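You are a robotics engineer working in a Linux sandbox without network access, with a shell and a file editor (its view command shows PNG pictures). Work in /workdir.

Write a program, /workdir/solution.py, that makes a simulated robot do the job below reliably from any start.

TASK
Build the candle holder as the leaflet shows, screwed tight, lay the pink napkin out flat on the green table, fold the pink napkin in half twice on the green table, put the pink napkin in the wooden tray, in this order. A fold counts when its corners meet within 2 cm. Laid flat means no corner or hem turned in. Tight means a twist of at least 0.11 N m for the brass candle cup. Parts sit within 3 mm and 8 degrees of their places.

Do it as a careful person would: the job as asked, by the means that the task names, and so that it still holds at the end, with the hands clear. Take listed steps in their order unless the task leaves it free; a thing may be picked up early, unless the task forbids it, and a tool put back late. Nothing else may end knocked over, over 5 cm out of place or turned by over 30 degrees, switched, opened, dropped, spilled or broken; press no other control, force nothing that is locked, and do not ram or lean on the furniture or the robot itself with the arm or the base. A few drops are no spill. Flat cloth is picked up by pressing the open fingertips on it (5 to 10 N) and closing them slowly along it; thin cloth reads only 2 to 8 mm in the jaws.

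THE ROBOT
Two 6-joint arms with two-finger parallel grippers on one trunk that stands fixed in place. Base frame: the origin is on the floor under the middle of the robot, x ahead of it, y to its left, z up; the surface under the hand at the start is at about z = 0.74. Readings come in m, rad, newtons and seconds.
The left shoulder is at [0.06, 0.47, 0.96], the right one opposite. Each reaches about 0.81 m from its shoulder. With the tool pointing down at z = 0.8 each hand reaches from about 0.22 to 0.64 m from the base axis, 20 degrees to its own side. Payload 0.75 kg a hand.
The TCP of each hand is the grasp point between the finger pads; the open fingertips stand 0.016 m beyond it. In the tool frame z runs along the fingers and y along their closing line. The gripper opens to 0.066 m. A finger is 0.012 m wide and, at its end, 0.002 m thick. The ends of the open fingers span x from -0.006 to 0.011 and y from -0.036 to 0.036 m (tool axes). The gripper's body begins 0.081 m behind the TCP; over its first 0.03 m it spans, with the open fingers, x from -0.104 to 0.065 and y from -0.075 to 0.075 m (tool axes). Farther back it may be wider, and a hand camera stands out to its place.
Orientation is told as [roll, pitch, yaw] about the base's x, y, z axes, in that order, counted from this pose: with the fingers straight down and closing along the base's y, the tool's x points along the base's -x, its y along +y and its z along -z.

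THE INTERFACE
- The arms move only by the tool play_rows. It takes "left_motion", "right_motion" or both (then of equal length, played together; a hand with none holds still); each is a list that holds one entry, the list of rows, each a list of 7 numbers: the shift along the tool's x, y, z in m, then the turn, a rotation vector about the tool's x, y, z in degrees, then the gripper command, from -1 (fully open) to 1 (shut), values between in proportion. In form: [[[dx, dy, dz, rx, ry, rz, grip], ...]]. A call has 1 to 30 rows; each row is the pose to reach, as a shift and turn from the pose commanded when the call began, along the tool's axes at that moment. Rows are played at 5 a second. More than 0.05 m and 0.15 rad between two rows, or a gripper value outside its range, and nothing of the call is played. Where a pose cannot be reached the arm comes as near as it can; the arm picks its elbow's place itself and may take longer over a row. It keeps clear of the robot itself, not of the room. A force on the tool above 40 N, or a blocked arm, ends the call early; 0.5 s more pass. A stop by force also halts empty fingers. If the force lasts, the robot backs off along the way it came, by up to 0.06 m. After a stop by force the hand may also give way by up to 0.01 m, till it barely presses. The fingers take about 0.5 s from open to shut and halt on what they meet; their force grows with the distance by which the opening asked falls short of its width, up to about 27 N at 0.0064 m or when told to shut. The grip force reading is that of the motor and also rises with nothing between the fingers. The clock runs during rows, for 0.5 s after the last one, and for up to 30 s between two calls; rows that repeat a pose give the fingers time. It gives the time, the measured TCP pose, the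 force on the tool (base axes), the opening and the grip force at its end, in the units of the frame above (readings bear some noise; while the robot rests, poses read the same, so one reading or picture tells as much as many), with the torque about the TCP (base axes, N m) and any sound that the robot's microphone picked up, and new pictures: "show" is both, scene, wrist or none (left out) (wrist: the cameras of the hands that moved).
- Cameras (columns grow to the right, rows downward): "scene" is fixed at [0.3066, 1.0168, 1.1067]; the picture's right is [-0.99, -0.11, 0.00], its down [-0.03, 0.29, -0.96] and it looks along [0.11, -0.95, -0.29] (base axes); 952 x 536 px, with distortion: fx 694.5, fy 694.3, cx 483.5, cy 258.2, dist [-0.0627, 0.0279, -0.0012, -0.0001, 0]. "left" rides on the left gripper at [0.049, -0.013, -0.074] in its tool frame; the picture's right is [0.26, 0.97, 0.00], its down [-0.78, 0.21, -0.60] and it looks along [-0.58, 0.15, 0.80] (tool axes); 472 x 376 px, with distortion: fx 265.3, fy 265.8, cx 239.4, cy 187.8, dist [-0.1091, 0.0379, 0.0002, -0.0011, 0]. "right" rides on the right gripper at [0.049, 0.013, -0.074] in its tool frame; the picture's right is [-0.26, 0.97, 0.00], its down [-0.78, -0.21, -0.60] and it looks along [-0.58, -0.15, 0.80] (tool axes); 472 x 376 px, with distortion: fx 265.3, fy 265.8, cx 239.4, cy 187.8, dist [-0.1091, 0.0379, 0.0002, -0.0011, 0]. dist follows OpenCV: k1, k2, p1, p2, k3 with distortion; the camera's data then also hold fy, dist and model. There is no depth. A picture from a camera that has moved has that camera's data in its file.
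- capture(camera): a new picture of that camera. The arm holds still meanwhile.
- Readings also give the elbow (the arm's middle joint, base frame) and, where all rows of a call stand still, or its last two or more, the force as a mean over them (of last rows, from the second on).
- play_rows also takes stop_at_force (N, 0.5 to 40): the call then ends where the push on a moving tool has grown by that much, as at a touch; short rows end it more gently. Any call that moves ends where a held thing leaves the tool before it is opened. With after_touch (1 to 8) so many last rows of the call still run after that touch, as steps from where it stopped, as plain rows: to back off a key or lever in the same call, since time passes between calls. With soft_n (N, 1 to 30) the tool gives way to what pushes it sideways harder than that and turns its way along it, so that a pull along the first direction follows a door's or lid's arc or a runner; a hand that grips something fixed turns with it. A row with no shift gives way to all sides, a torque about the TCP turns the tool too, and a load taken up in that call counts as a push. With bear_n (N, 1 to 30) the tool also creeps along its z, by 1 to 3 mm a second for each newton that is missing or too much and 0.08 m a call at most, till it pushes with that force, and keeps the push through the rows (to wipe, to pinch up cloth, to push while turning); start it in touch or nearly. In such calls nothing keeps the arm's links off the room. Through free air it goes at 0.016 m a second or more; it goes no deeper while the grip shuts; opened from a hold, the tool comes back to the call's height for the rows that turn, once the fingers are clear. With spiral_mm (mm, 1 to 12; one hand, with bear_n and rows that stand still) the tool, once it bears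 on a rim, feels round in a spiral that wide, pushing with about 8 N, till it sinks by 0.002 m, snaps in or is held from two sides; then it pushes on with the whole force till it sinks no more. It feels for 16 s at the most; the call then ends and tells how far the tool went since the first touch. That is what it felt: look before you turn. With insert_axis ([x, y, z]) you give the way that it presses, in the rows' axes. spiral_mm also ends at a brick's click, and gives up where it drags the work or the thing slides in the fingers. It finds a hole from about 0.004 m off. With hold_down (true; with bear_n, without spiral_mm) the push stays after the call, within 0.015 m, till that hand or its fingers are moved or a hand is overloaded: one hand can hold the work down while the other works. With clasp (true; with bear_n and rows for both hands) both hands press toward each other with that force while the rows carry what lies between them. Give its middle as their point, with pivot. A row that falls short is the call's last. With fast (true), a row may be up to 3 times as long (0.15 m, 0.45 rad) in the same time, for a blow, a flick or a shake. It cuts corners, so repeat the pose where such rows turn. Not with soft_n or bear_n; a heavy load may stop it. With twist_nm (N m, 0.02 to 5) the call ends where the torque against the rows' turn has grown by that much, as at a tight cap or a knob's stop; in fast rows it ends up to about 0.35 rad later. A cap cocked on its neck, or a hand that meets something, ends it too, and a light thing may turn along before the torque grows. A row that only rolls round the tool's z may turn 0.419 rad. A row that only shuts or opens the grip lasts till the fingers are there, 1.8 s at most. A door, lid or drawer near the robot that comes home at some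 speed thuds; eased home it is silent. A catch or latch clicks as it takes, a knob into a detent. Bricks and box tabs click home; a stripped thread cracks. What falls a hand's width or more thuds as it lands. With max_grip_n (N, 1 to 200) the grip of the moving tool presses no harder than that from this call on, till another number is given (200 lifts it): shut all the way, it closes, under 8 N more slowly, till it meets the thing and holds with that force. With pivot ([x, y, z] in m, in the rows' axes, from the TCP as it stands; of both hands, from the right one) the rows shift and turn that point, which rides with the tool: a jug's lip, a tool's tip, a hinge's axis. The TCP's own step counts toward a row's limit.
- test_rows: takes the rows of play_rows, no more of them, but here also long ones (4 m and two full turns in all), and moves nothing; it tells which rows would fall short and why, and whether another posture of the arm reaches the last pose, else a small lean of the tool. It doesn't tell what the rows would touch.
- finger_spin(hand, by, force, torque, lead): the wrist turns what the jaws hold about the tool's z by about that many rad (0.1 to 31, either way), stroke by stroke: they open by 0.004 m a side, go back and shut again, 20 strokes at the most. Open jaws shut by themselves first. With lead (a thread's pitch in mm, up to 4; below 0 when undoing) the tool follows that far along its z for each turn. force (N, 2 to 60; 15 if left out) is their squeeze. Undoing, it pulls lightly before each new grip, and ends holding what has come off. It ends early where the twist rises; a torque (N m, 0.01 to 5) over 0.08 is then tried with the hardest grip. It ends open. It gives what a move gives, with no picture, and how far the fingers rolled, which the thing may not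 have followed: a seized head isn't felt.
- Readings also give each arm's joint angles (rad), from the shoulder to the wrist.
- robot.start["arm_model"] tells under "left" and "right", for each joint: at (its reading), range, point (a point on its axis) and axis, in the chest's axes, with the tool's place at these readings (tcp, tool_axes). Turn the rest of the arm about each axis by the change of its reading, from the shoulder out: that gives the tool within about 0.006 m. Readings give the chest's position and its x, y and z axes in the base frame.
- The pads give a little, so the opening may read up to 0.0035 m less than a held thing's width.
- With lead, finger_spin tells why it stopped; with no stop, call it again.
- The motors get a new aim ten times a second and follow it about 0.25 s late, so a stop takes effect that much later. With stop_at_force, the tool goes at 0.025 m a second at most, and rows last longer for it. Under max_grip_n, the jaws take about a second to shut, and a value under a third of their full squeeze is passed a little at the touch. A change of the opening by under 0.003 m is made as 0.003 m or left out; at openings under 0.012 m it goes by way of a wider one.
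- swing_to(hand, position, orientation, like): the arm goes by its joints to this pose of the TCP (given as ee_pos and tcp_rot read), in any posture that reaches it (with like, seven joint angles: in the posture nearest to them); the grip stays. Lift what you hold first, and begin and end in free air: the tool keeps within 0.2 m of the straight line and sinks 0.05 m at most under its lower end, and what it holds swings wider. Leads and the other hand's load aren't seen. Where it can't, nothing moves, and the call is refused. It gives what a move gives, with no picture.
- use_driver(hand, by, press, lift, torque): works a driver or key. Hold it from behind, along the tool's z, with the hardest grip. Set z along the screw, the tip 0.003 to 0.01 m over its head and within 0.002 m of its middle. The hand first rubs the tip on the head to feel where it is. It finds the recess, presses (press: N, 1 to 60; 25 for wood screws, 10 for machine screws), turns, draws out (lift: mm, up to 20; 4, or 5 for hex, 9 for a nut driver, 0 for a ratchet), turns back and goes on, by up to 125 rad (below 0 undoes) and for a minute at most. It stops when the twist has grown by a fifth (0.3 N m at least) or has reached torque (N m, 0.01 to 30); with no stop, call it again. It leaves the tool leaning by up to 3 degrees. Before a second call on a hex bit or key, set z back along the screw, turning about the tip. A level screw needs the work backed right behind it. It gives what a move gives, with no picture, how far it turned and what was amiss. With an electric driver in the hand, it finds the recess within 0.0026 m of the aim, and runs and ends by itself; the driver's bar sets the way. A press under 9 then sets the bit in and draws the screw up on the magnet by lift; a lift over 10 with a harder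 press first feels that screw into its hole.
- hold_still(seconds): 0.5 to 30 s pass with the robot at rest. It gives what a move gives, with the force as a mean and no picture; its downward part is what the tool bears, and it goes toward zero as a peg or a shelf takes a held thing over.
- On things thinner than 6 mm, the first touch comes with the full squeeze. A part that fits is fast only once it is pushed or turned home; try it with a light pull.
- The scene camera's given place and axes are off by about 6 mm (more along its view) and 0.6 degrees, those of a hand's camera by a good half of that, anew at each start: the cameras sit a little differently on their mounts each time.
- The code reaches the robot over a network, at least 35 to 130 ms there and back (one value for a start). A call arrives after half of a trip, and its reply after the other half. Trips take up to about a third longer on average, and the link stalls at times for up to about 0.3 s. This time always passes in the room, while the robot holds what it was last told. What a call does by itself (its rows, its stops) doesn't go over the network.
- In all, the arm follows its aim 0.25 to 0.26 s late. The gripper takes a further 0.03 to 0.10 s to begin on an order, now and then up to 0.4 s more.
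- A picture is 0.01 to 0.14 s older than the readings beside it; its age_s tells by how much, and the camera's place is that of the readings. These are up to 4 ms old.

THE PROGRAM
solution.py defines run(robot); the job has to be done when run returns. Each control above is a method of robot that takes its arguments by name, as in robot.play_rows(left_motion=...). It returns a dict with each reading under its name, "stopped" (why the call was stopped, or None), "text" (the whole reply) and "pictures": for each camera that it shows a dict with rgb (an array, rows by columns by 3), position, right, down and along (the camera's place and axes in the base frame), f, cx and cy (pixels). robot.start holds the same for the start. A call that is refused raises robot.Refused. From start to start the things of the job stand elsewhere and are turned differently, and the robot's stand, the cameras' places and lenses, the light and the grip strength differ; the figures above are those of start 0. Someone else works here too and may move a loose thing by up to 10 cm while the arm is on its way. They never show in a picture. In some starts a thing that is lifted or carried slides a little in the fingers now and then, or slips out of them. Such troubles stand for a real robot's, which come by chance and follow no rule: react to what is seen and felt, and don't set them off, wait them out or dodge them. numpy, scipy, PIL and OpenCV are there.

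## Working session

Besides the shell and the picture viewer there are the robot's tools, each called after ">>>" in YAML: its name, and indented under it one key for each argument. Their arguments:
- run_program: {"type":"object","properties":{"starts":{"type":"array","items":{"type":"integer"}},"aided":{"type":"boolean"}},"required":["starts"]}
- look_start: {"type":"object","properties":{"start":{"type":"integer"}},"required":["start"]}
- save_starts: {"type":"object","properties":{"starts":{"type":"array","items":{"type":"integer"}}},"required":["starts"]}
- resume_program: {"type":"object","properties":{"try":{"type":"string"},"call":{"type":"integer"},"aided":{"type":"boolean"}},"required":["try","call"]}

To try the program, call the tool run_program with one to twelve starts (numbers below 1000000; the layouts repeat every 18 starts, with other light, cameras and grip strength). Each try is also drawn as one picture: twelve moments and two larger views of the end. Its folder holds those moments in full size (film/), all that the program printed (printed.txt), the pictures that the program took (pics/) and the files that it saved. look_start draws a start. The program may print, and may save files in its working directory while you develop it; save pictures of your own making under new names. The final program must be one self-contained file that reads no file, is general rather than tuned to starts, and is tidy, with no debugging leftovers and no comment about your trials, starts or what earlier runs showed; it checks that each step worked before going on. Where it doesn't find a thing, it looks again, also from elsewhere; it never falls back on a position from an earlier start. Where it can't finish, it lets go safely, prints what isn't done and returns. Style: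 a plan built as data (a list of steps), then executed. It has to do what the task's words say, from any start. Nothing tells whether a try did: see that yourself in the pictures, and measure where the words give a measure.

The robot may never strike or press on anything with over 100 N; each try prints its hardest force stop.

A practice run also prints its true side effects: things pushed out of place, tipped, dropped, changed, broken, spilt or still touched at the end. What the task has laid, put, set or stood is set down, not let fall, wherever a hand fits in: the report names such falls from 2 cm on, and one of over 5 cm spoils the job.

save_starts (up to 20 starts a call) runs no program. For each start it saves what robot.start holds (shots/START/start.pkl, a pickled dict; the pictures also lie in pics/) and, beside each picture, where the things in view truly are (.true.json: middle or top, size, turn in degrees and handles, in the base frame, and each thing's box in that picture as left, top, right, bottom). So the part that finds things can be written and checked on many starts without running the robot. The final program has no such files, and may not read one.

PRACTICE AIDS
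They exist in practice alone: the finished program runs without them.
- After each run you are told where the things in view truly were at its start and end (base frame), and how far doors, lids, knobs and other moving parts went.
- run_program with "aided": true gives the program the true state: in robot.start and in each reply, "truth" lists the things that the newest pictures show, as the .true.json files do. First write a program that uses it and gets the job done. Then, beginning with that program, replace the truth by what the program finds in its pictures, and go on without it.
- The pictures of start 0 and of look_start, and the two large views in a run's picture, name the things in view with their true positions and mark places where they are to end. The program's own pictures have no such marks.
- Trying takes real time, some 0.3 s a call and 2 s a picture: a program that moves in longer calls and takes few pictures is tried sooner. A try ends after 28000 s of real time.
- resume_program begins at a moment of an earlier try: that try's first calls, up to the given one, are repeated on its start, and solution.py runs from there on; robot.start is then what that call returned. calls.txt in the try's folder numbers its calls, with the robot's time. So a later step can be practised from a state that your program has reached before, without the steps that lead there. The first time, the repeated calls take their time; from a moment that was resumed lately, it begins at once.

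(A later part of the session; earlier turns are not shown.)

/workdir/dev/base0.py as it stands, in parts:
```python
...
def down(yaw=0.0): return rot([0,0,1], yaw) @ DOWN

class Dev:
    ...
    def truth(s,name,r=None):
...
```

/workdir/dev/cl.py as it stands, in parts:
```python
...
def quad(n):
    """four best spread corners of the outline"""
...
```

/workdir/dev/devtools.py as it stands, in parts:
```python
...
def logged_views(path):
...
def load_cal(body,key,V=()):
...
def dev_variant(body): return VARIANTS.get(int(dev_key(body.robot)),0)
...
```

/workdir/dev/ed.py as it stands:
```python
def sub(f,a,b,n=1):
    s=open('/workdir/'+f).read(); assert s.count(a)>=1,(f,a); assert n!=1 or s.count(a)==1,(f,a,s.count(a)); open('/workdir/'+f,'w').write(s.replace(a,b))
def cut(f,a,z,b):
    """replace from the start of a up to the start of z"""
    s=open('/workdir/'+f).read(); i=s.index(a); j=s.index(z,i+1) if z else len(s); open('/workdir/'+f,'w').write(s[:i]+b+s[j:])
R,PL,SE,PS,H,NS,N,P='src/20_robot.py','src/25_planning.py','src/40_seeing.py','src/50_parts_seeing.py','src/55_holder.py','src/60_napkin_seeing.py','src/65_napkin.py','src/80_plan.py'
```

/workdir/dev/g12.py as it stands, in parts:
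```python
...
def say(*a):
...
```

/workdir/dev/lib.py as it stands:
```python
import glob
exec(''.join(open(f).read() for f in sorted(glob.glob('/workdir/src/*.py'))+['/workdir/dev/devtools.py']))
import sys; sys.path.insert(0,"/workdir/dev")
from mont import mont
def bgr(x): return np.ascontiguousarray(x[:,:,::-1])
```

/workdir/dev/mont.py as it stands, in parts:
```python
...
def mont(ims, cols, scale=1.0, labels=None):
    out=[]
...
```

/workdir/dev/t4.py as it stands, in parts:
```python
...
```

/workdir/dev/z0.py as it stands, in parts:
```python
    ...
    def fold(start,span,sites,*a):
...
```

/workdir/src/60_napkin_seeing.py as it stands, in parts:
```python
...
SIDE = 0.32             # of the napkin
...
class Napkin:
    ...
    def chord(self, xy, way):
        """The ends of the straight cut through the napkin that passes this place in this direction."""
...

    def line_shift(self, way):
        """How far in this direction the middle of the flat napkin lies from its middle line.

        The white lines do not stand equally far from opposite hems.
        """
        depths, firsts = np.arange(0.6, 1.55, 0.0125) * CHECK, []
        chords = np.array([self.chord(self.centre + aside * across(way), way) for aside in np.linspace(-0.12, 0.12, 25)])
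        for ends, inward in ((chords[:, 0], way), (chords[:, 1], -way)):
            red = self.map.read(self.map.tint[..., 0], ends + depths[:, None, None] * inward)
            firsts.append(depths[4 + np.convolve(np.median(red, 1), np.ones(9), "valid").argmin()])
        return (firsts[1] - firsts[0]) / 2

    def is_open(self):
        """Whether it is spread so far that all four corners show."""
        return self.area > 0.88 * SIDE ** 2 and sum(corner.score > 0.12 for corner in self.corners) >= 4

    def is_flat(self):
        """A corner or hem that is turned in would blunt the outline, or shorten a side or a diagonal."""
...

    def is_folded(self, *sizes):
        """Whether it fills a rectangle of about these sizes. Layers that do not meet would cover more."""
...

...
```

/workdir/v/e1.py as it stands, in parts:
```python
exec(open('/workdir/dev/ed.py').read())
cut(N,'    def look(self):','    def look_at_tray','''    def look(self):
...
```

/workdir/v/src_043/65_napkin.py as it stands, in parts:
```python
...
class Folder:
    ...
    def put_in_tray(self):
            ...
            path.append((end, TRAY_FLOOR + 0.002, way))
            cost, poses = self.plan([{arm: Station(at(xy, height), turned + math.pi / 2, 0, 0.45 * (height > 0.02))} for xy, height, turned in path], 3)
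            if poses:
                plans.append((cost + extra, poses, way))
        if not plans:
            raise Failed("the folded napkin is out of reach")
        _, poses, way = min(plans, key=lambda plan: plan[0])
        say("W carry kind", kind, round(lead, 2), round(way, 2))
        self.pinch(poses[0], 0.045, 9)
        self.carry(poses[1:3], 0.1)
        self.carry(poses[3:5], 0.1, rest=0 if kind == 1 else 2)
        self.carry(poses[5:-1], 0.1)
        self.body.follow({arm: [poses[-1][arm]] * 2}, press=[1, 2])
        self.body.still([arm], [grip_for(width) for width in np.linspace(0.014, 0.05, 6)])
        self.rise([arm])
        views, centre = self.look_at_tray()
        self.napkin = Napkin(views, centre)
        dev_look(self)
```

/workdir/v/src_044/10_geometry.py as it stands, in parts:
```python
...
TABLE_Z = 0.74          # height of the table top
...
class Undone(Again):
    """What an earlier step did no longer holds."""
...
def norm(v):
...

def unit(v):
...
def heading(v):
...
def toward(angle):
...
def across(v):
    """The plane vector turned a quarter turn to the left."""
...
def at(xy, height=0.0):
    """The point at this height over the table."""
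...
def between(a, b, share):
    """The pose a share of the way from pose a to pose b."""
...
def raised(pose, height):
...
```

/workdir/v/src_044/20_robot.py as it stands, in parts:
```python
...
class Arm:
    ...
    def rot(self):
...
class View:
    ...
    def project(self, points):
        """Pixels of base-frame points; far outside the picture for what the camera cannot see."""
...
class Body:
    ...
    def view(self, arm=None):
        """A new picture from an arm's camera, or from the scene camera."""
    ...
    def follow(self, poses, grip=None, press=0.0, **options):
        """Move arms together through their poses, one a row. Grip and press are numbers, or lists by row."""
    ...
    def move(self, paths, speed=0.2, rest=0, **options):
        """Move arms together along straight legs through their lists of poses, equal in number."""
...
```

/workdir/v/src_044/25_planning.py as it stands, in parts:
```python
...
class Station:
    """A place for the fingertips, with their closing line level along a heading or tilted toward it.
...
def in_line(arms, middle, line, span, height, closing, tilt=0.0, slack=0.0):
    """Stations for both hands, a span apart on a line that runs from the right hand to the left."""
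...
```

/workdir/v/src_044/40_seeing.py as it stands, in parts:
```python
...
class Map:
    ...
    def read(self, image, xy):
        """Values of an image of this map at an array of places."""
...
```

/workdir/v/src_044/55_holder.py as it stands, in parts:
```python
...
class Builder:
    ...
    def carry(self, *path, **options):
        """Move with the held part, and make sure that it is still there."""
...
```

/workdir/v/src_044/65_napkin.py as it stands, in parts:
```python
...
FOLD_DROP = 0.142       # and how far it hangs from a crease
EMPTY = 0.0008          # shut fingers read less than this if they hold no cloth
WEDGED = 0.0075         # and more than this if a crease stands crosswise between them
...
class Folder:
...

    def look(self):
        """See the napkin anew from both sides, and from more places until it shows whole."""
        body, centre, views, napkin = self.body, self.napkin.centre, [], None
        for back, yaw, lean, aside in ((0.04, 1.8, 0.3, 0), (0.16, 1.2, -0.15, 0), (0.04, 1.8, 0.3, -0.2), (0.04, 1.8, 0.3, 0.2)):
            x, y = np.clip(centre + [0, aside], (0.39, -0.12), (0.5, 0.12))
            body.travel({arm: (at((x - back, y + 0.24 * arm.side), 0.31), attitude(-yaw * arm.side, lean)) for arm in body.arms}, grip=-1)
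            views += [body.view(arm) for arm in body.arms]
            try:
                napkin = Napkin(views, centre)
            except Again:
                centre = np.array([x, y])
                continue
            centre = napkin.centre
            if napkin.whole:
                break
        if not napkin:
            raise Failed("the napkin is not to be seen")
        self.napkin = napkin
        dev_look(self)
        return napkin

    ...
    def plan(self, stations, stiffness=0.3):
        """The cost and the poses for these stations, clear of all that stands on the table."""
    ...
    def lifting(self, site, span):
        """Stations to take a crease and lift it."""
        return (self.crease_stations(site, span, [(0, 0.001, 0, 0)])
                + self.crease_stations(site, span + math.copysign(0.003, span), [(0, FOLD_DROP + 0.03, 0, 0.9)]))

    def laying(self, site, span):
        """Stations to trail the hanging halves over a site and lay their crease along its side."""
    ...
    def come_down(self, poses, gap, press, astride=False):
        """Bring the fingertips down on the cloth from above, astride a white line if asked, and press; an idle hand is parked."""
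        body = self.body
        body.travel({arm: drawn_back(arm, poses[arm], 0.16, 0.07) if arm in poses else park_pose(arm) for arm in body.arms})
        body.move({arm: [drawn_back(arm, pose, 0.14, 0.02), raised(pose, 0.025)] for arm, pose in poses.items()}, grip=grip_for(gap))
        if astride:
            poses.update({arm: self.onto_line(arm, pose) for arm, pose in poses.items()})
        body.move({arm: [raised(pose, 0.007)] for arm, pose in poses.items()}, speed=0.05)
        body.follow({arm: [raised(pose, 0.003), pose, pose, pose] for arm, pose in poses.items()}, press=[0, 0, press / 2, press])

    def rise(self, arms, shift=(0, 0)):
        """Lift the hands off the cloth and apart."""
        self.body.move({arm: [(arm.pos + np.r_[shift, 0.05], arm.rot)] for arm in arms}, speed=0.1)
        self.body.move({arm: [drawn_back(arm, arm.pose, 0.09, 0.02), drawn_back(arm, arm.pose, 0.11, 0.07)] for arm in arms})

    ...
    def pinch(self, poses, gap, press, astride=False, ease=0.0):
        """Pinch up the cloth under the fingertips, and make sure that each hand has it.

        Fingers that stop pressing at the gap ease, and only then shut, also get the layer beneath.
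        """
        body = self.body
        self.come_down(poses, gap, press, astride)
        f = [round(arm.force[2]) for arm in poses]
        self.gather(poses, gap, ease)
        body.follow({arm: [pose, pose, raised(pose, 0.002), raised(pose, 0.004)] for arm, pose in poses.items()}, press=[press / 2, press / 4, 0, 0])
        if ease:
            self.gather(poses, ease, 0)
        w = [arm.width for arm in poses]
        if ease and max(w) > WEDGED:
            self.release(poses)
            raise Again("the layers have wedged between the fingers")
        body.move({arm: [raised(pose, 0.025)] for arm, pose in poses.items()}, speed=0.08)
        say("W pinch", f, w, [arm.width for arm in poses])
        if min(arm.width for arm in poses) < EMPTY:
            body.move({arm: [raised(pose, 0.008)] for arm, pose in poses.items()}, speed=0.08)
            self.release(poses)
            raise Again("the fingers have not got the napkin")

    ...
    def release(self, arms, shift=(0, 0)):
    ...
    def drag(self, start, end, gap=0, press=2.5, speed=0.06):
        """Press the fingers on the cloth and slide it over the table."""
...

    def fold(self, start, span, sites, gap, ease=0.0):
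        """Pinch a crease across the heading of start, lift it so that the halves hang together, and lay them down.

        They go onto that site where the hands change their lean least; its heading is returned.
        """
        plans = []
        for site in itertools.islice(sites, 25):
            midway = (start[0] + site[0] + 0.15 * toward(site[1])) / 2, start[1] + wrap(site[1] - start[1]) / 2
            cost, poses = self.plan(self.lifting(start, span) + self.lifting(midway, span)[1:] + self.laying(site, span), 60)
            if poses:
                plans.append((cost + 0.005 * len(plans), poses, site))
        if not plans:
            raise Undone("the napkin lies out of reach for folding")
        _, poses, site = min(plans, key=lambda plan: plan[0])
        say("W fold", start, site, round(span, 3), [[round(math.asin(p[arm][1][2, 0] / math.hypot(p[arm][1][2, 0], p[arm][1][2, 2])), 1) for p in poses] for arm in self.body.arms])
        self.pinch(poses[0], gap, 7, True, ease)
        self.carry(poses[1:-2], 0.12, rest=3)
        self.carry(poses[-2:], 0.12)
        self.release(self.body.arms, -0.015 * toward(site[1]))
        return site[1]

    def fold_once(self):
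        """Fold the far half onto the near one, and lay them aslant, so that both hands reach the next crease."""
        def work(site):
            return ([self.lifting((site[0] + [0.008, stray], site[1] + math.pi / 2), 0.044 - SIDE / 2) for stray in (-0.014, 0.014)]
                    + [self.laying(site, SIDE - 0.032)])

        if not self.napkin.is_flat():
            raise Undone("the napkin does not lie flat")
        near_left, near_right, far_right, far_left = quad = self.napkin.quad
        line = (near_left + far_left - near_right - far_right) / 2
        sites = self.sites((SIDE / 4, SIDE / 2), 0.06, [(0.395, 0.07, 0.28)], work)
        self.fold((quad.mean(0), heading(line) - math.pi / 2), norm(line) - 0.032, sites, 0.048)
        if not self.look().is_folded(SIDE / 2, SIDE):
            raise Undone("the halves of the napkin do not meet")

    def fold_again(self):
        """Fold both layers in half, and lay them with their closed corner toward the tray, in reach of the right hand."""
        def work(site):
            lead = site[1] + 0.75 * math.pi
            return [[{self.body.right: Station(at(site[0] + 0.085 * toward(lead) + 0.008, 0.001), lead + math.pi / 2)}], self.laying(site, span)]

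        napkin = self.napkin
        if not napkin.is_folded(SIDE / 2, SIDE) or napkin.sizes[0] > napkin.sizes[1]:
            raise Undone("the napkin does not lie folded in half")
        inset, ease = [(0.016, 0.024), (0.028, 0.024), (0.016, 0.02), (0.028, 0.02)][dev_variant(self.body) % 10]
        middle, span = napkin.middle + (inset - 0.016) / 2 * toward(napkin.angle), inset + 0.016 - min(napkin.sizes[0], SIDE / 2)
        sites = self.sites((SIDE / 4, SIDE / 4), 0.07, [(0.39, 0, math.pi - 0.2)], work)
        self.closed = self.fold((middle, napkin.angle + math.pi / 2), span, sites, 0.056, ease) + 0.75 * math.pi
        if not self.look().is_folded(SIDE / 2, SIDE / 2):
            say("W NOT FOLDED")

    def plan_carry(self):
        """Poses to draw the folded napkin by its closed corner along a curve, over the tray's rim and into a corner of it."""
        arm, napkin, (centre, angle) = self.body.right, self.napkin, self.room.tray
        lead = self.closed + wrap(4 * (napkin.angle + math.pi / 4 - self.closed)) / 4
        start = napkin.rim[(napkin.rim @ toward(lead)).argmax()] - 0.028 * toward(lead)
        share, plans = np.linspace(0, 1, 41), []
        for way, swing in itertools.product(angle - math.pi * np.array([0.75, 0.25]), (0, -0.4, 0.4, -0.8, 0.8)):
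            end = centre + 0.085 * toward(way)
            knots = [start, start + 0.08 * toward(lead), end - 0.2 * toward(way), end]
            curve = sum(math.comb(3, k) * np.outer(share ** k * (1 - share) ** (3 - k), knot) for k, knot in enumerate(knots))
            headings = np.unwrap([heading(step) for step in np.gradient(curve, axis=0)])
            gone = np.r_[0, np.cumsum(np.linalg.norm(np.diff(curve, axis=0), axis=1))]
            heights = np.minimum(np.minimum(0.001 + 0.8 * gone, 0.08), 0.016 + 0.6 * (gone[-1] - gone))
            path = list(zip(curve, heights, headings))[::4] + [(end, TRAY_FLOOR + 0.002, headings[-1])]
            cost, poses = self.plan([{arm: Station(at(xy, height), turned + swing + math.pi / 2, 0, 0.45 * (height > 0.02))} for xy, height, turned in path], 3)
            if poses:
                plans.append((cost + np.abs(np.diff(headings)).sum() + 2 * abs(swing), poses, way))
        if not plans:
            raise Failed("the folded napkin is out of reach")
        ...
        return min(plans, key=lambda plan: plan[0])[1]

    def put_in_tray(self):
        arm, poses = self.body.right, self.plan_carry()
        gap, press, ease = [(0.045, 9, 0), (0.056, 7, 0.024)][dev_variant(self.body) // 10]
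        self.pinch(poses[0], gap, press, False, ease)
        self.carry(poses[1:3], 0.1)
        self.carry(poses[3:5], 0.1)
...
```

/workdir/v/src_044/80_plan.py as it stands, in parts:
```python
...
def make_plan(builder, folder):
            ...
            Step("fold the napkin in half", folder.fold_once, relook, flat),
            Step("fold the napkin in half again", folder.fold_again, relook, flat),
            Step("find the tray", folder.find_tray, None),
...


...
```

```bash
cd /workdir; python3 - <<'E'
exec(open('/workdir/dev/ed.py').read())
cut(NS,'    def line_shift(self, way):','    def is_open(self):','')
sub(N,'''EMPTY = 0.0008 ''','''CREASE_SPAN = 0.286     # of the hands as they pinch the first crease
SHORT_SPAN = -0.118     # and the second, for which they swap sides
TAUT = 0.012            # they draw a crease out by this much
EMPTY = 0.0008 ''')
sub(N,'''    def look(self):
        """See the napkin anew from both sides, and from more places until it shows whole."""
        body, centre, views, napkin = self.body, self.napkin.centre, [], None
''','''    def look(self, centre=None):
        """See the napkin anew from both sides, and from more places until it shows whole."""
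        body, centre, views, napkin = self.body, self.napkin.centre if centre is None else centre, [], None
''')
sub(N,'span + math.copysign(0.003, span)','span + math.copysign(TAUT, span)',2)
cut(N,'''        body.move({arm: [raised(pose, 0.007)] for arm, pose in poses.items()}, speed=0.05)''','''    def rise(''','''        goals, astray = dict(poses), list(poses)
        for _ in range(4 if astride else 1):
            for arm in astray if _ else ():
                poses[arm] = poses[arm][0] + (goals[arm][0] - arm.pos) * [0.8, 0.8, 0], poses[arm][1]
            body.move({arm: [raised(poses[arm], 0.008)] for arm in astray}, speed=0.05)
            body.follow({arm: [raised(poses[arm], 0.003)] + [poses[arm]] * 3 for arm in astray}, press=[0, 0, press / 2, press])
            astray = [arm for arm in astray if abs((goals[arm][0] - arm.pos) @ arm.rot[:, 1]) > 0.0018]
            if astride: say("W e", [(1000 * (arm.pos - goals[arm][0]) @ arm.rot).round(1) for arm in poses])
            if not astray:
                break

''')
sub(N,'''        w = [arm.width for arm in poses]
''','''        w = [arm.width for arm in poses]
        if astride: [body.view(arm) for arm in poses]
''')
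cut(N,'''    def fold(self, start, span''','''        plans = []''','''    def fold(self, start, span, sites, gap, ease=0.0):
        """Pinch a crease across the heading of start, lift it so that the halves hang together, and lay them down.

        They go onto that site where the hands change their lean least; it is returned.
        """
''')
sub(N,'''        self.carry(poses[1:-2], 0.12, rest=3)
        self.carry(poses[-2:], 0.12)
        self.release(self.body.arms, -0.015 * toward(site[1]))
        return site[1]
''','''        self.carry([{arm: between(poses[0][arm], poses[1][arm], 0.35) for arm in self.body.arms}], 0.1)
        [self.body.view(arm) for arm in self.body.arms]
        self.carry(poses[1:-2], 0.12, rest=3)
        say("W taut", [arm.force for arm in self.body.arms], round(1000 * norm(self.body.left.tip - self.body.right.tip)))
        [self.body.view(arm) for arm in self.body.arms]
        self.carry(poses[-2:], 0.12)
        self.release(self.body.arms, -0.015 * toward(site[1]))
        return site
''')
cut(N,'''    def fold_once(self):''','''    def plan_carry(self):''','''    def fold_once(self):
        """Fold the far half onto the near one, and lay them aslant, so that both hands reach the next crease."""
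        def work(site):
            return ([self.lifting((site[0] + [0.008, stray], site[1] + math.pi / 2), SHORT_SPAN) for stray in (-0.014, 0.014)]
                    + [self.laying(site, CREASE_SPAN)])

        if not self.napkin.is_flat():
            raise Undone("the napkin does not lie flat")
        near_left, near_right, far_right, far_left = quad = self.napkin.quad
        line = unit(near_left + far_left - near_right - far_right)
        middle = np.mean(self.napkin.chord(quad.mean(0), line), 0)
        sites = self.sites((SIDE / 4, SIDE / 2), 0.06, [(0.395, 0.07, 0.28)], work)
        gap = [0.05, 0.056][dev_variant(self.body) % 2]
        site = self.fold((middle, heading(line) - math.pi / 2), CREASE_SPAN, sites, gap, (gap - 0.035) * (dev_variant(self.body) // 2))
        if not self.look(site[0]).is_folded(SIDE / 2, SIDE):
            raise Undone("the halves of the napkin do not meet")

    def stretch(self):
        """Draw out the ridge that a pinch has left across the napkin, once it is folded in half."""
        napkin = self.look()
        way = across(toward(napkin.angle))
        ends = napkin.chord(napkin.centre + 0.02 * toward(napkin.angle), way)
        poses = self.plan([in_line(self.body.arms, np.mean(ends, 0), way, length - 0.04, 0.001, napkin.angle + math.pi / 2, 0, 0.6)
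                           for length in (norm(ends[1] - ends[0]), SIDE + 0.006)])[1]
        if poses:
            self.drag(*poses, press=4)
            self.look()

    def fold_again(self):
        """Fold both layers in half, and lay them with their closed corner toward the tray, in reach of the right hand."""
        def work(site):
            lead = site[1] + 0.75 * math.pi
            return [[{self.body.right: Station(at(site[0] + 0.085 * toward(lead) + 0.008, 0.001), lead + math.pi / 2)}], self.laying(site, SHORT_SPAN)]

        napkin = self.napkin
        if not napkin.is_folded(SIDE / 2, SIDE) or napkin.sizes[0] > napkin.sizes[1]:
            raise Undone("the napkin does not lie folded in half")
        middle = napkin.chord(napkin.centre, toward(napkin.angle))[1] - (0.018 - SHORT_SPAN / 2) * toward(napkin.angle)
        sites = self.sites((SIDE / 4, SIDE / 4), 0.07, [(0.39, 0, math.pi - 0.2)], work)
        gap = [0.05, 0.056][dev_variant(self.body) % 2]
        site = self.fold((middle, napkin.angle + math.pi / 2), SHORT_SPAN, sites, gap, gap - 0.035)
        self.closed = site[1] + 0.75 * math.pi
        if not self.look(site[0]).is_folded(SIDE / 2, SIDE / 2):
            say("W NOT FOLDED")

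''')
sub(N,'''        gap, press, ease = [(0.045, 9, 0), (0.056, 7, 0.024)][dev_variant(self.body) // 10]
        self.pinch(poses[0], gap, press, False, ease)
''','''        self.pinch(poses[0], 0.045, 9)
''')
sub(P,'folder.fold_again, relook, flat','folder.fold_again, folder.stretch, flat')
E
cat dev/z0.py; cat dev/g12.py; cat dev/z6.py | head -30; ls dev/cal | tr '\n' ' '
```

```text
def run(robot):
    robot=Recorder(robot); body=Body(robot); dev_cal(robot,body)
    views,spots=dev_survey(os.environ['RUN']); room=Room(views,spots); f=Folder(body,room,views); b=Builder(body,room)
    say('W napkin',f.napkin.centre,f.napkin.area/SIDE**2,room.tray)
    body.move({arm:[park_pose(arm)] for arm in body.arms})
    VARIANTS[int(dev_key(robot))]=int(os.environ.get('VAR',0)); dev_clear(body,room,b); f.uncover(); room.built=list(PARTS); room.places={p:np.array([0.4,room.tray[0][1]+0.72]) for p in PARTS}
    f.choose_site(); f.look(); p=f.plan_sweep(); say('W',bool(p)); f.sweep(*p); f.look()
    def shape(c,a,hx,hy):
        n=Napkin.__new__(Napkin); n.quad=c+np.array([(-1,1),(-1,-1),(1,-1),(1,1)])*(hx,hy)@turn(UP*a)[:2,:2].T; n.area=4*hx*hy; n.middle,n.angle,n.sizes=fit_rectangle(n.quad); n.centre=c
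        n.rim=np.concatenate([np.linspace(p,q,int(norm(p-q)*1000),endpoint=False) for p,q in zip(n.quad,np.roll(n.quad,-1,0))]); n.corners=[]; n.map=Map.__new__(Map); n.map.step=0.001
        n.is_flat=lambda:True; f.napkin=n; return n
    shape(*f.site,0.15,0.155); f.sweep(*f.plan_sweep()); f.look()
    for ks in ((0,3),(1,2)):
        n=shape(*f.site,0.16,0.16); n.corners=[Corner(n.quad[k],0,0,int(np.linalg.norm(n.rim-n.quad[k],axis=1).argmin())) for k in ks]
        for c in n.corners: c.score=0.8
        f.swept=[FAR]; f.sweep(*f.plan_sweep()); f.look()
    shape(*f.site,0.15,0.155); f.square_up(); f.look(); shape(*f.site,0.16,0.16)
    look=f.look; pf=f.fold; S=[]
    def fold(start,span,sites,*a):
        s=next(sites); S.append(s); return pf(start,span,[s],*a)
    f.fold=fold; f.look=lambda:(look(),shape(*S[-1],0.08,0.16))[1]; f.fold_once()
    f.look=lambda:(look(),shape(*S[-1],0.08,0.08))[1]; f.fold_again(); f.find_tray()
    try: f.put_in_tray()
    except Again as e: say('W',e)
    import resource; say('W mem',resource.getrusage(0).ru_maxrss/1000)
"""offline planning over all layouts"""
import sys,re,time; sys.path.insert(0,'/workdir/dev')
exec(open('/workdir/dev/lib.py').read())
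LEAF={1:((0.688,0.459),(0.709,0.021)),2:((0.655,0.47),(0.685,0.038)),4:((0.635,0.443),(0.699,0.024)),6:((0.522,0.27),(0.638,-0.137)),8:((0.687,0.378),(0.691,-0.069)),12:((0.6755,0.525),(0.67,0.095)),0:((0.666,0.397),(0.627,-0.034)),3:((0.694,0.409),(0.691,-0.015)),10:((0.758,0.416),(0.788,-0.023)),16:((0.723,0.348),(0.727,-0.083)),17:((0.614,0.456),(0.612,0.025)),11:((0.638,0.396),(0.686,-0.032)),7:((0.63,0.42),(0.71,0.0)),13:((0.69,0.52),(0.66,0.11)),14:((0.685,0.48),(0.685,0.06))}
L=read_log('runs/006_start1'); body=Body(Replay(L[0][2]))
class N: pass
def fake(k):
    l=open('v/lay.txt').read().split('\n')[k]; front,ty,tx,tyy,ta=[float(x) for x in re.findall(r'-?\d+\.\d+',l)[:5]]
    r=Room.__new__(Room); r.tray=(np.array([tx-0.005,tyy]),math.radians(ta+90)); r.built=list(PARTS); r.places={p:np.array([max(0.36,front+0.09),ty+0.38]) for p in PARTS}
    a,b=map(np.array,LEAF.get(k,((front+0.41,ty+0.42),(front+0.41,ty)))); s=np.r_[unit(a-b),0]; n=np.r_[-across(s),0]; up=n*0.5+UP*0.866
    r.leaflet=Box(at((a+b)/2)+up*0.15,np.stack([s,up,np.cross(s,up)],1),(0.215,0.17,0.005))
    r.edge=np.array([[front-0.008,ty-0.5],[0.95,ty-0.5],[0.95,ty+0.5],[front-0.008,ty+0.5]],np.float32)[:,None]
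    f=Folder.__new__(Folder); f.body=body; f.room=r; return f
def shape(f,c,a,hx,hy):
    n=Napkin.__new__(Napkin); n.quad=c+np.array([(-1,1),(-1,-1),(1,-1),(1,1)])*(hx,hy)@turn(UP*a)[:2,:2].T; n.area=4*hx*hy; n.middle,n.angle,n.sizes=fit_rectangle(n.quad); n.centre=c
    n.rim=np.concatenate([np.linspace(p,q,int(norm(p-q)*1000),endpoint=False) for p,q in zip(n.quad,np.roll(n.quad,-1,0))]); n.corners=[]; n.map=N(); n.map.step=0.001
    f.napkin=n; return n
out=[]
def say(*a):
    if a[0] in('W fold','W site'): out.append(a)
    if a[0] in('W carry kind',): print('carry',a[1:],end=' ')
class Stop(Exception): pass
def sway(o): return [round(float(np.abs(np.diff(l)).sum()),1) for l in o[4]]
for k in map(int,sys.argv[1:]) if len(sys.argv)>1 else range(18):
    f=fake(k); t=time.time(); print(k,end=' ')
    try:
        f.choose_site(); c,a=f.site; print('site',c.round(2),round(a,2),end=' | ')
        shape(f,c,a,0.16,0.16)
        f.pinch=f.carry=f.release=lambda *a,**k:None; n_=f.napkin; n_.is_flat=lambda:True
        f.look=lambda:shape(f,*out[-1][2],0.08,0.16); f.fold_once(); s1=out[-1][2]; print('f1',s1[0].round(2),round(s1[1],2),sway(out[-1]),round(time.time()-t),end=' | ')
        for v in (0,1):
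          try:
            dev_variant=lambda b:v; shape(f,*s1,0.081,0.16)
            f.look=lambda:shape(f,*out[-1][2],0.08,0.08); f.fold_again(); print('f2',out[-1][2][0].round(2),round(out[-1][2][1],2),sway(out[-1]),end=' ')
            if v==0: f.plan_carry()
          except Failed as e: print('FAILED',str(e)[4:20],end=' ')
        print(round(time.time()-t),flush=True)
    except Failed as e: print('FAILED',e,round(time.time()-t))
def run(robot):
    robot,body,f,mid,ang,k=setup(robot,'040_start22/state059.pkl')
    kw=[dict(gap=0.056,stop=0.024,lay=True)][k]; say('W',kw)
    fold2(f,mid,ang,0.16,**kw)
0.pkl 1.pkl 10.pkl 11.pkl 12.pkl 13.pkl 15.pkl 16.pkl 17.pkl 2.pkl 22.pkl 29.pkl 3.pkl 33.pkl 4.pkl 40.pkl 47.pkl 51.pkl 58.pkl 6.pkl 65.pkl 69.pkl 8.pkl room0.pkl room1.pkl room10.pkl room11.pkl room15.pkl room17.pkl room22.pkl room29.pkl room3.pkl room33.pkl room4.pkl room40.pkl room47.pkl room51.pkl room58.pkl room65.pkl room69.pkl room8.pkl spots1.pk spots12.pk spots2.pk spots3.pk spots4.pk spots6.pk spots8.pk 
```

```bash
cd /workdir; cat > dev/t5.py <<'E'
import sys,re,glob
for b in sys.argv[1].split(','):
  for d in sorted(glob.glob(f'/workdir/runs/{b}_start*'),key=lambda s:int(s.split('start')[1])):
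    try: lines=open(d+'/dev.txt').read().split('\n')
    except: continue
    out=[]; step=None
    for l in lines:
        if l.startswith('W STEP'):
            step=l[7:]
            if 'fold' in step: out.append('FLAT'); break
        if step and 'flat' in step:
            if l.startswith('W pinch'):
                w=re.findall(r'\[([^\]]*)\]',l)[-1]; out.append('p('+','.join(str(round(float(x)*1000)) for x in w.split(','))+')')
            if l.startswith('W square'): out.append('sq')
            if l.startswith('LOOK'): out.append(l.split()[5][:4])
    if out: print(d.split('/')[-1],' '.join(out))
E
python3 dev/t5.py 038,039,040,041,042,043,044
```

```text
038_start3 0.28 p(2,2) 0.68 p(0,2) 0.71 p(0,2) 0.74 p(2,2) 0.89 p(0,2) 0.86 p(0,2) 0.86 p(2,2) 0.94 sq 0.94 sq 0.94 sq 0.95 sq 0.94 p(2,0) 0.89 p(2,2) 0.93 p(1,2) 0.44 p(2,2) 0.35 0.37 p(2,0) 0.39 p(2,2) 0.85 p(0,2) 0.83 p(0,2)
038_start6 0.27 p(2,0) 0.28 p(2,2) 0.60 p(0,2) 0.60 p(0,2) 0.60 p(2,0) 0.59 p(0,0) 0.58 p(0,2) 0.58 p(0,2) 0.59 p(0,0)
038_start8 0.37 p(2,2) 0.95 sq 0.95 sq 0.98 FLAT
038_start10 0.35 p(2,1) 0.92 sq 0.98 sq 0.95 sq 0.96 sq 0.97 FLAT
038_start11 0.29 p(2,2) 0.98 FLAT
038_start12 0.28 p(2,2) 0.79 sq 0.78 p(1,2) 0.98 p(2,0) 0.98 p(2,0) 0.97 p(2,0) 0.96 p(2,2) 0.99 sq 1.00 FLAT
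038_start13 0.36 p(2,0) 0.37 p(2,2) 0.94 sq 0.99 FLAT
038_start15 0.26 p(2,2) 0.59 0.68 p(2,2) 0.81 p(2,2) 0.71 0.75 sq 0.86 sq 0.89 p(0,0) 0.89 p(2,2) 0.91 p(2,0) 0.91 p(2,2) 0.79 sq 0.81 p(0,2) 0.82 p(0,2) 0.81 p(2,2) 0.88 p(2,2) 0.82 sq 0.81 p(2,0) 0.82 p(2,2) 0.86 p(1,2) 0.60 p(2,2) 0.92 p(2,0) 0.91 p(2,0) 0.93 p(2,0)
038_start17 0.34 p(0,2) 0.35 p(2,0) 0.37 p(2,2) 0.83 sq 0.86 sq 0.89 p(4,2) 0.77 p(2,2) 0.92 0.95 sq 0.97 FLAT
039_start4 0.24 p(2,2) 0.93 sq 1.00 FLAT
039_start11 0.17 0.17 p(2,2) 0.67 0.79 sq 0.97 sq 0.98 FLAT
039_start15 0.06 0.10 0.06 0.11
039_start22 0.25 p(0,2) 0.23 p(2,2) 0.98 FLAT
039_start29 0.18 0.18 p(2,4) 0.54 0.60 p(2,2) 0.38 0.23 0.32 0.24
039_start33 0.06 0.12 0.07 0.11
039_start40 0.22 0.24 p(2,2) 0.98 sq 1.00 FLAT
039_start47 0.2 0.19 p(2,2) 0.60 p(2,2) 0.93 p(2,2) 0.84 sq 0.99 FLAT
039_start51 0.06 0.10 0.06 0.10
039_start58 0.27 p(2,2) 0.99 FLAT
039_start65 0.17 0.17 p(2,2) 0.59 0.73 p(2,2) 0.84 p(2,2) 0.72 0.86 sq 0.90 sq 0.93 sq 0.94 sq 0.92 p(4,2) 0.85 p(2,2) 0.73 0.87 sq 0.90 sq 0.87
039_start69 0.06 0.07 0.07 0.07
040_start4 0.32 p(1,2) 0.92 sq 0.94 sq 0.98 FLAT
040_start11 0.29 p(2,2) 0.98 sq 1.01 FLAT
040_start15 0.25 p(2,2) 0.51 p(2,2) 0.85 p(2,2) 0.84 sq 0.90 sq 0.94 sq 0.95 sq 0.96 p(2,2) 0.98 p(0,2) 0.94 p(3,3) 0.83 sq 0.82
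040_start22 0.33 p(2,2) 0.98 FLAT
040_start29 0.29 p(2,0) 0.31 p(2,2) 0.79 sq 0.75 p(2,2) 0.90 p(2,2) 0.99 FLAT
040_start33 0.24 p(2,12) 0.65 p(2,2) 0.96 p(2,2) 0.89 sq 0.87 sq 0.97 sq 0.95 sq 0.97 p(2,7) 0.96 p(2,2) 0.95 sq 0.98 FLAT
040_start40 0.33 p(2,2) 0.90 sq 0.99 FLAT
040_start47 0.29 p(2,1) 0.96 sq 0.92 sq 0.98 sq 0.95 sq 0.99 FLAT
040_start51 0.24 p(2,2) 0.62 p(2,2) 0.79 p(2,2) 0.73 p(2,4) 0.82 p(2,2) 0.87 sq 0.84 sq 0.82 p(2,2) 0.87 p(2,2) 0.87 sq 0.85 sq 0.84 p(2,2) 0.88
040_start58 0.33 p(2,2) 0.98 FLAT
040_start65 0.29 p(2,1) 0.95 sq 0.99 FLAT
040_start69 0.24 p(2,2) 0.63 p(3,2) 0.78 p(2,2) 0.99 FLAT
044_start0 0.32 p(2,2) 0.96 sq 0.99 p(2,0) 0.98 p(2,2) 0.99 FLAT
044_start1 0.35 p(12,2) 0.96 sq 0.97 sq 0.95 sq 0.97 sq 0.97 p(2,2) 0.97 sq 0.95 sq 0.97 sq 0.97 sq 0.97 p(2,2) 0.99 sq 0.98 p(2,2) 0.98 p(0,2) 0.95 p(2,2) 0.96 p(2,7) 0.93 p(2,2) 0.91 p(2,2) 0.84
044_start3 0.54 p(2,2) 0.96 sq 0.97 FLAT
044_start4 0.32 p(2,2) 0.97 sq 1.00 FLAT
044_start8 0.35 p(2,3) 0.84 p(2,2) 0.91 sq 0.98 FLAT
044_start10 0.34 p(2,2) 0.92 sq 0.89 sq 0.87 p(5,2) 0.92 p(2,2) 0.97 sq 1.00 FLAT
044_start11 0.29 p(2,0) 0.32 p(3,3) 0.43 p(2,2) 0.76 p(2,2) 0.96 sq 0.99 FLAT
044_start15 0.25 p(2,8) 0.35 p(2,2) 0.45 p(2,2) 0.89 p(2,2) 0.96 sq 0.91 sq 0.95 sq 0.92 sq 0.91 p(0,2) 0.91 p(2,2) 0.91 p(0,2) 0.90 p(2,2) 0.86 p(0,2) 0.86
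044_start22 0.32 p(1,2) 0.98 sq 0.99 FLAT
044_start29 0.29 p(2,2) 0.95 sq 0.98 FLAT
044_start33 0.24 p(2,1) 0.57 p(3,2) 0.70 p(2,2) 0.93 p(0,2) 0.90 p(2,2) 0.97 sq 1.00 FLAT
```

```bash
cd /workdir; cat > dev/t6.py <<'E'
"""scene crops at sweeps' hangs: batch s:lookn ..."""
exec(open('/workdir/dev/lib.py').read())
ims=[]; names=[]; last=None
for a in sys.argv[2:]:
    s,n=a.split(':')
    if s!=last: L,b,V=logged_views(f'runs/{sys.argv[1]}_start{s}'); load_cal(b,s,V); last=s
    v=[v for v in V if v.cam=='scene' and v.n<int(n)][-3]
    T=v.truth['pink napkin']; x,y=v.project(np.array(T['centre'])).astype(int); y=np.clip(y,140,536-140); x=np.clip(x,110,952-110); im=cv2.resize(bgr(v.rgb)[y-140:y+140,x-110:x+110],None,fx=2,fy=2,interpolation=cv2.INTER_CUBIC)
    ims.append(im); names.append(f'{s}:{v.n}')
    print(s,v.n,[[round(x*1000) for x in (c[0],c[1],c[2]-TABLE_Z)] for c in T['own_corners']])
cv2.imwrite('v/a.png',mont(ims,3,1,names))
E
python3 dev/t6.py 044 1:138 1:207 1:241 15:116 15:200 15:235; cp v/a.png v/b.png; python3 dev/t4.py 044 15:116 15:140 15:200 15:235
```

```text
1 127 [[245, 117, 274], [256, -114, 268], [216, -151, 16], [244, 124, 17]]
1 196 [[255, 115, 273], [254, -106, 271], [204, -151, 15], [231, 123, 33]]
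1 230 [[719, -141, 29], [666, -113, 279], [693, 109, 279], [688, 156, 47]]
15 105 [[649, -116, 20], [662, -74, 295], [678, 123, 272], [662, 139, 43]]
15 189 [[655, -135, 37], [667, -98, 271], [666, 128, 260], [664, 111, 1]]
15 224 [[245, -67, 284], [218, -85, 19], [244, 131, 9], [241, 94, 240]]
```

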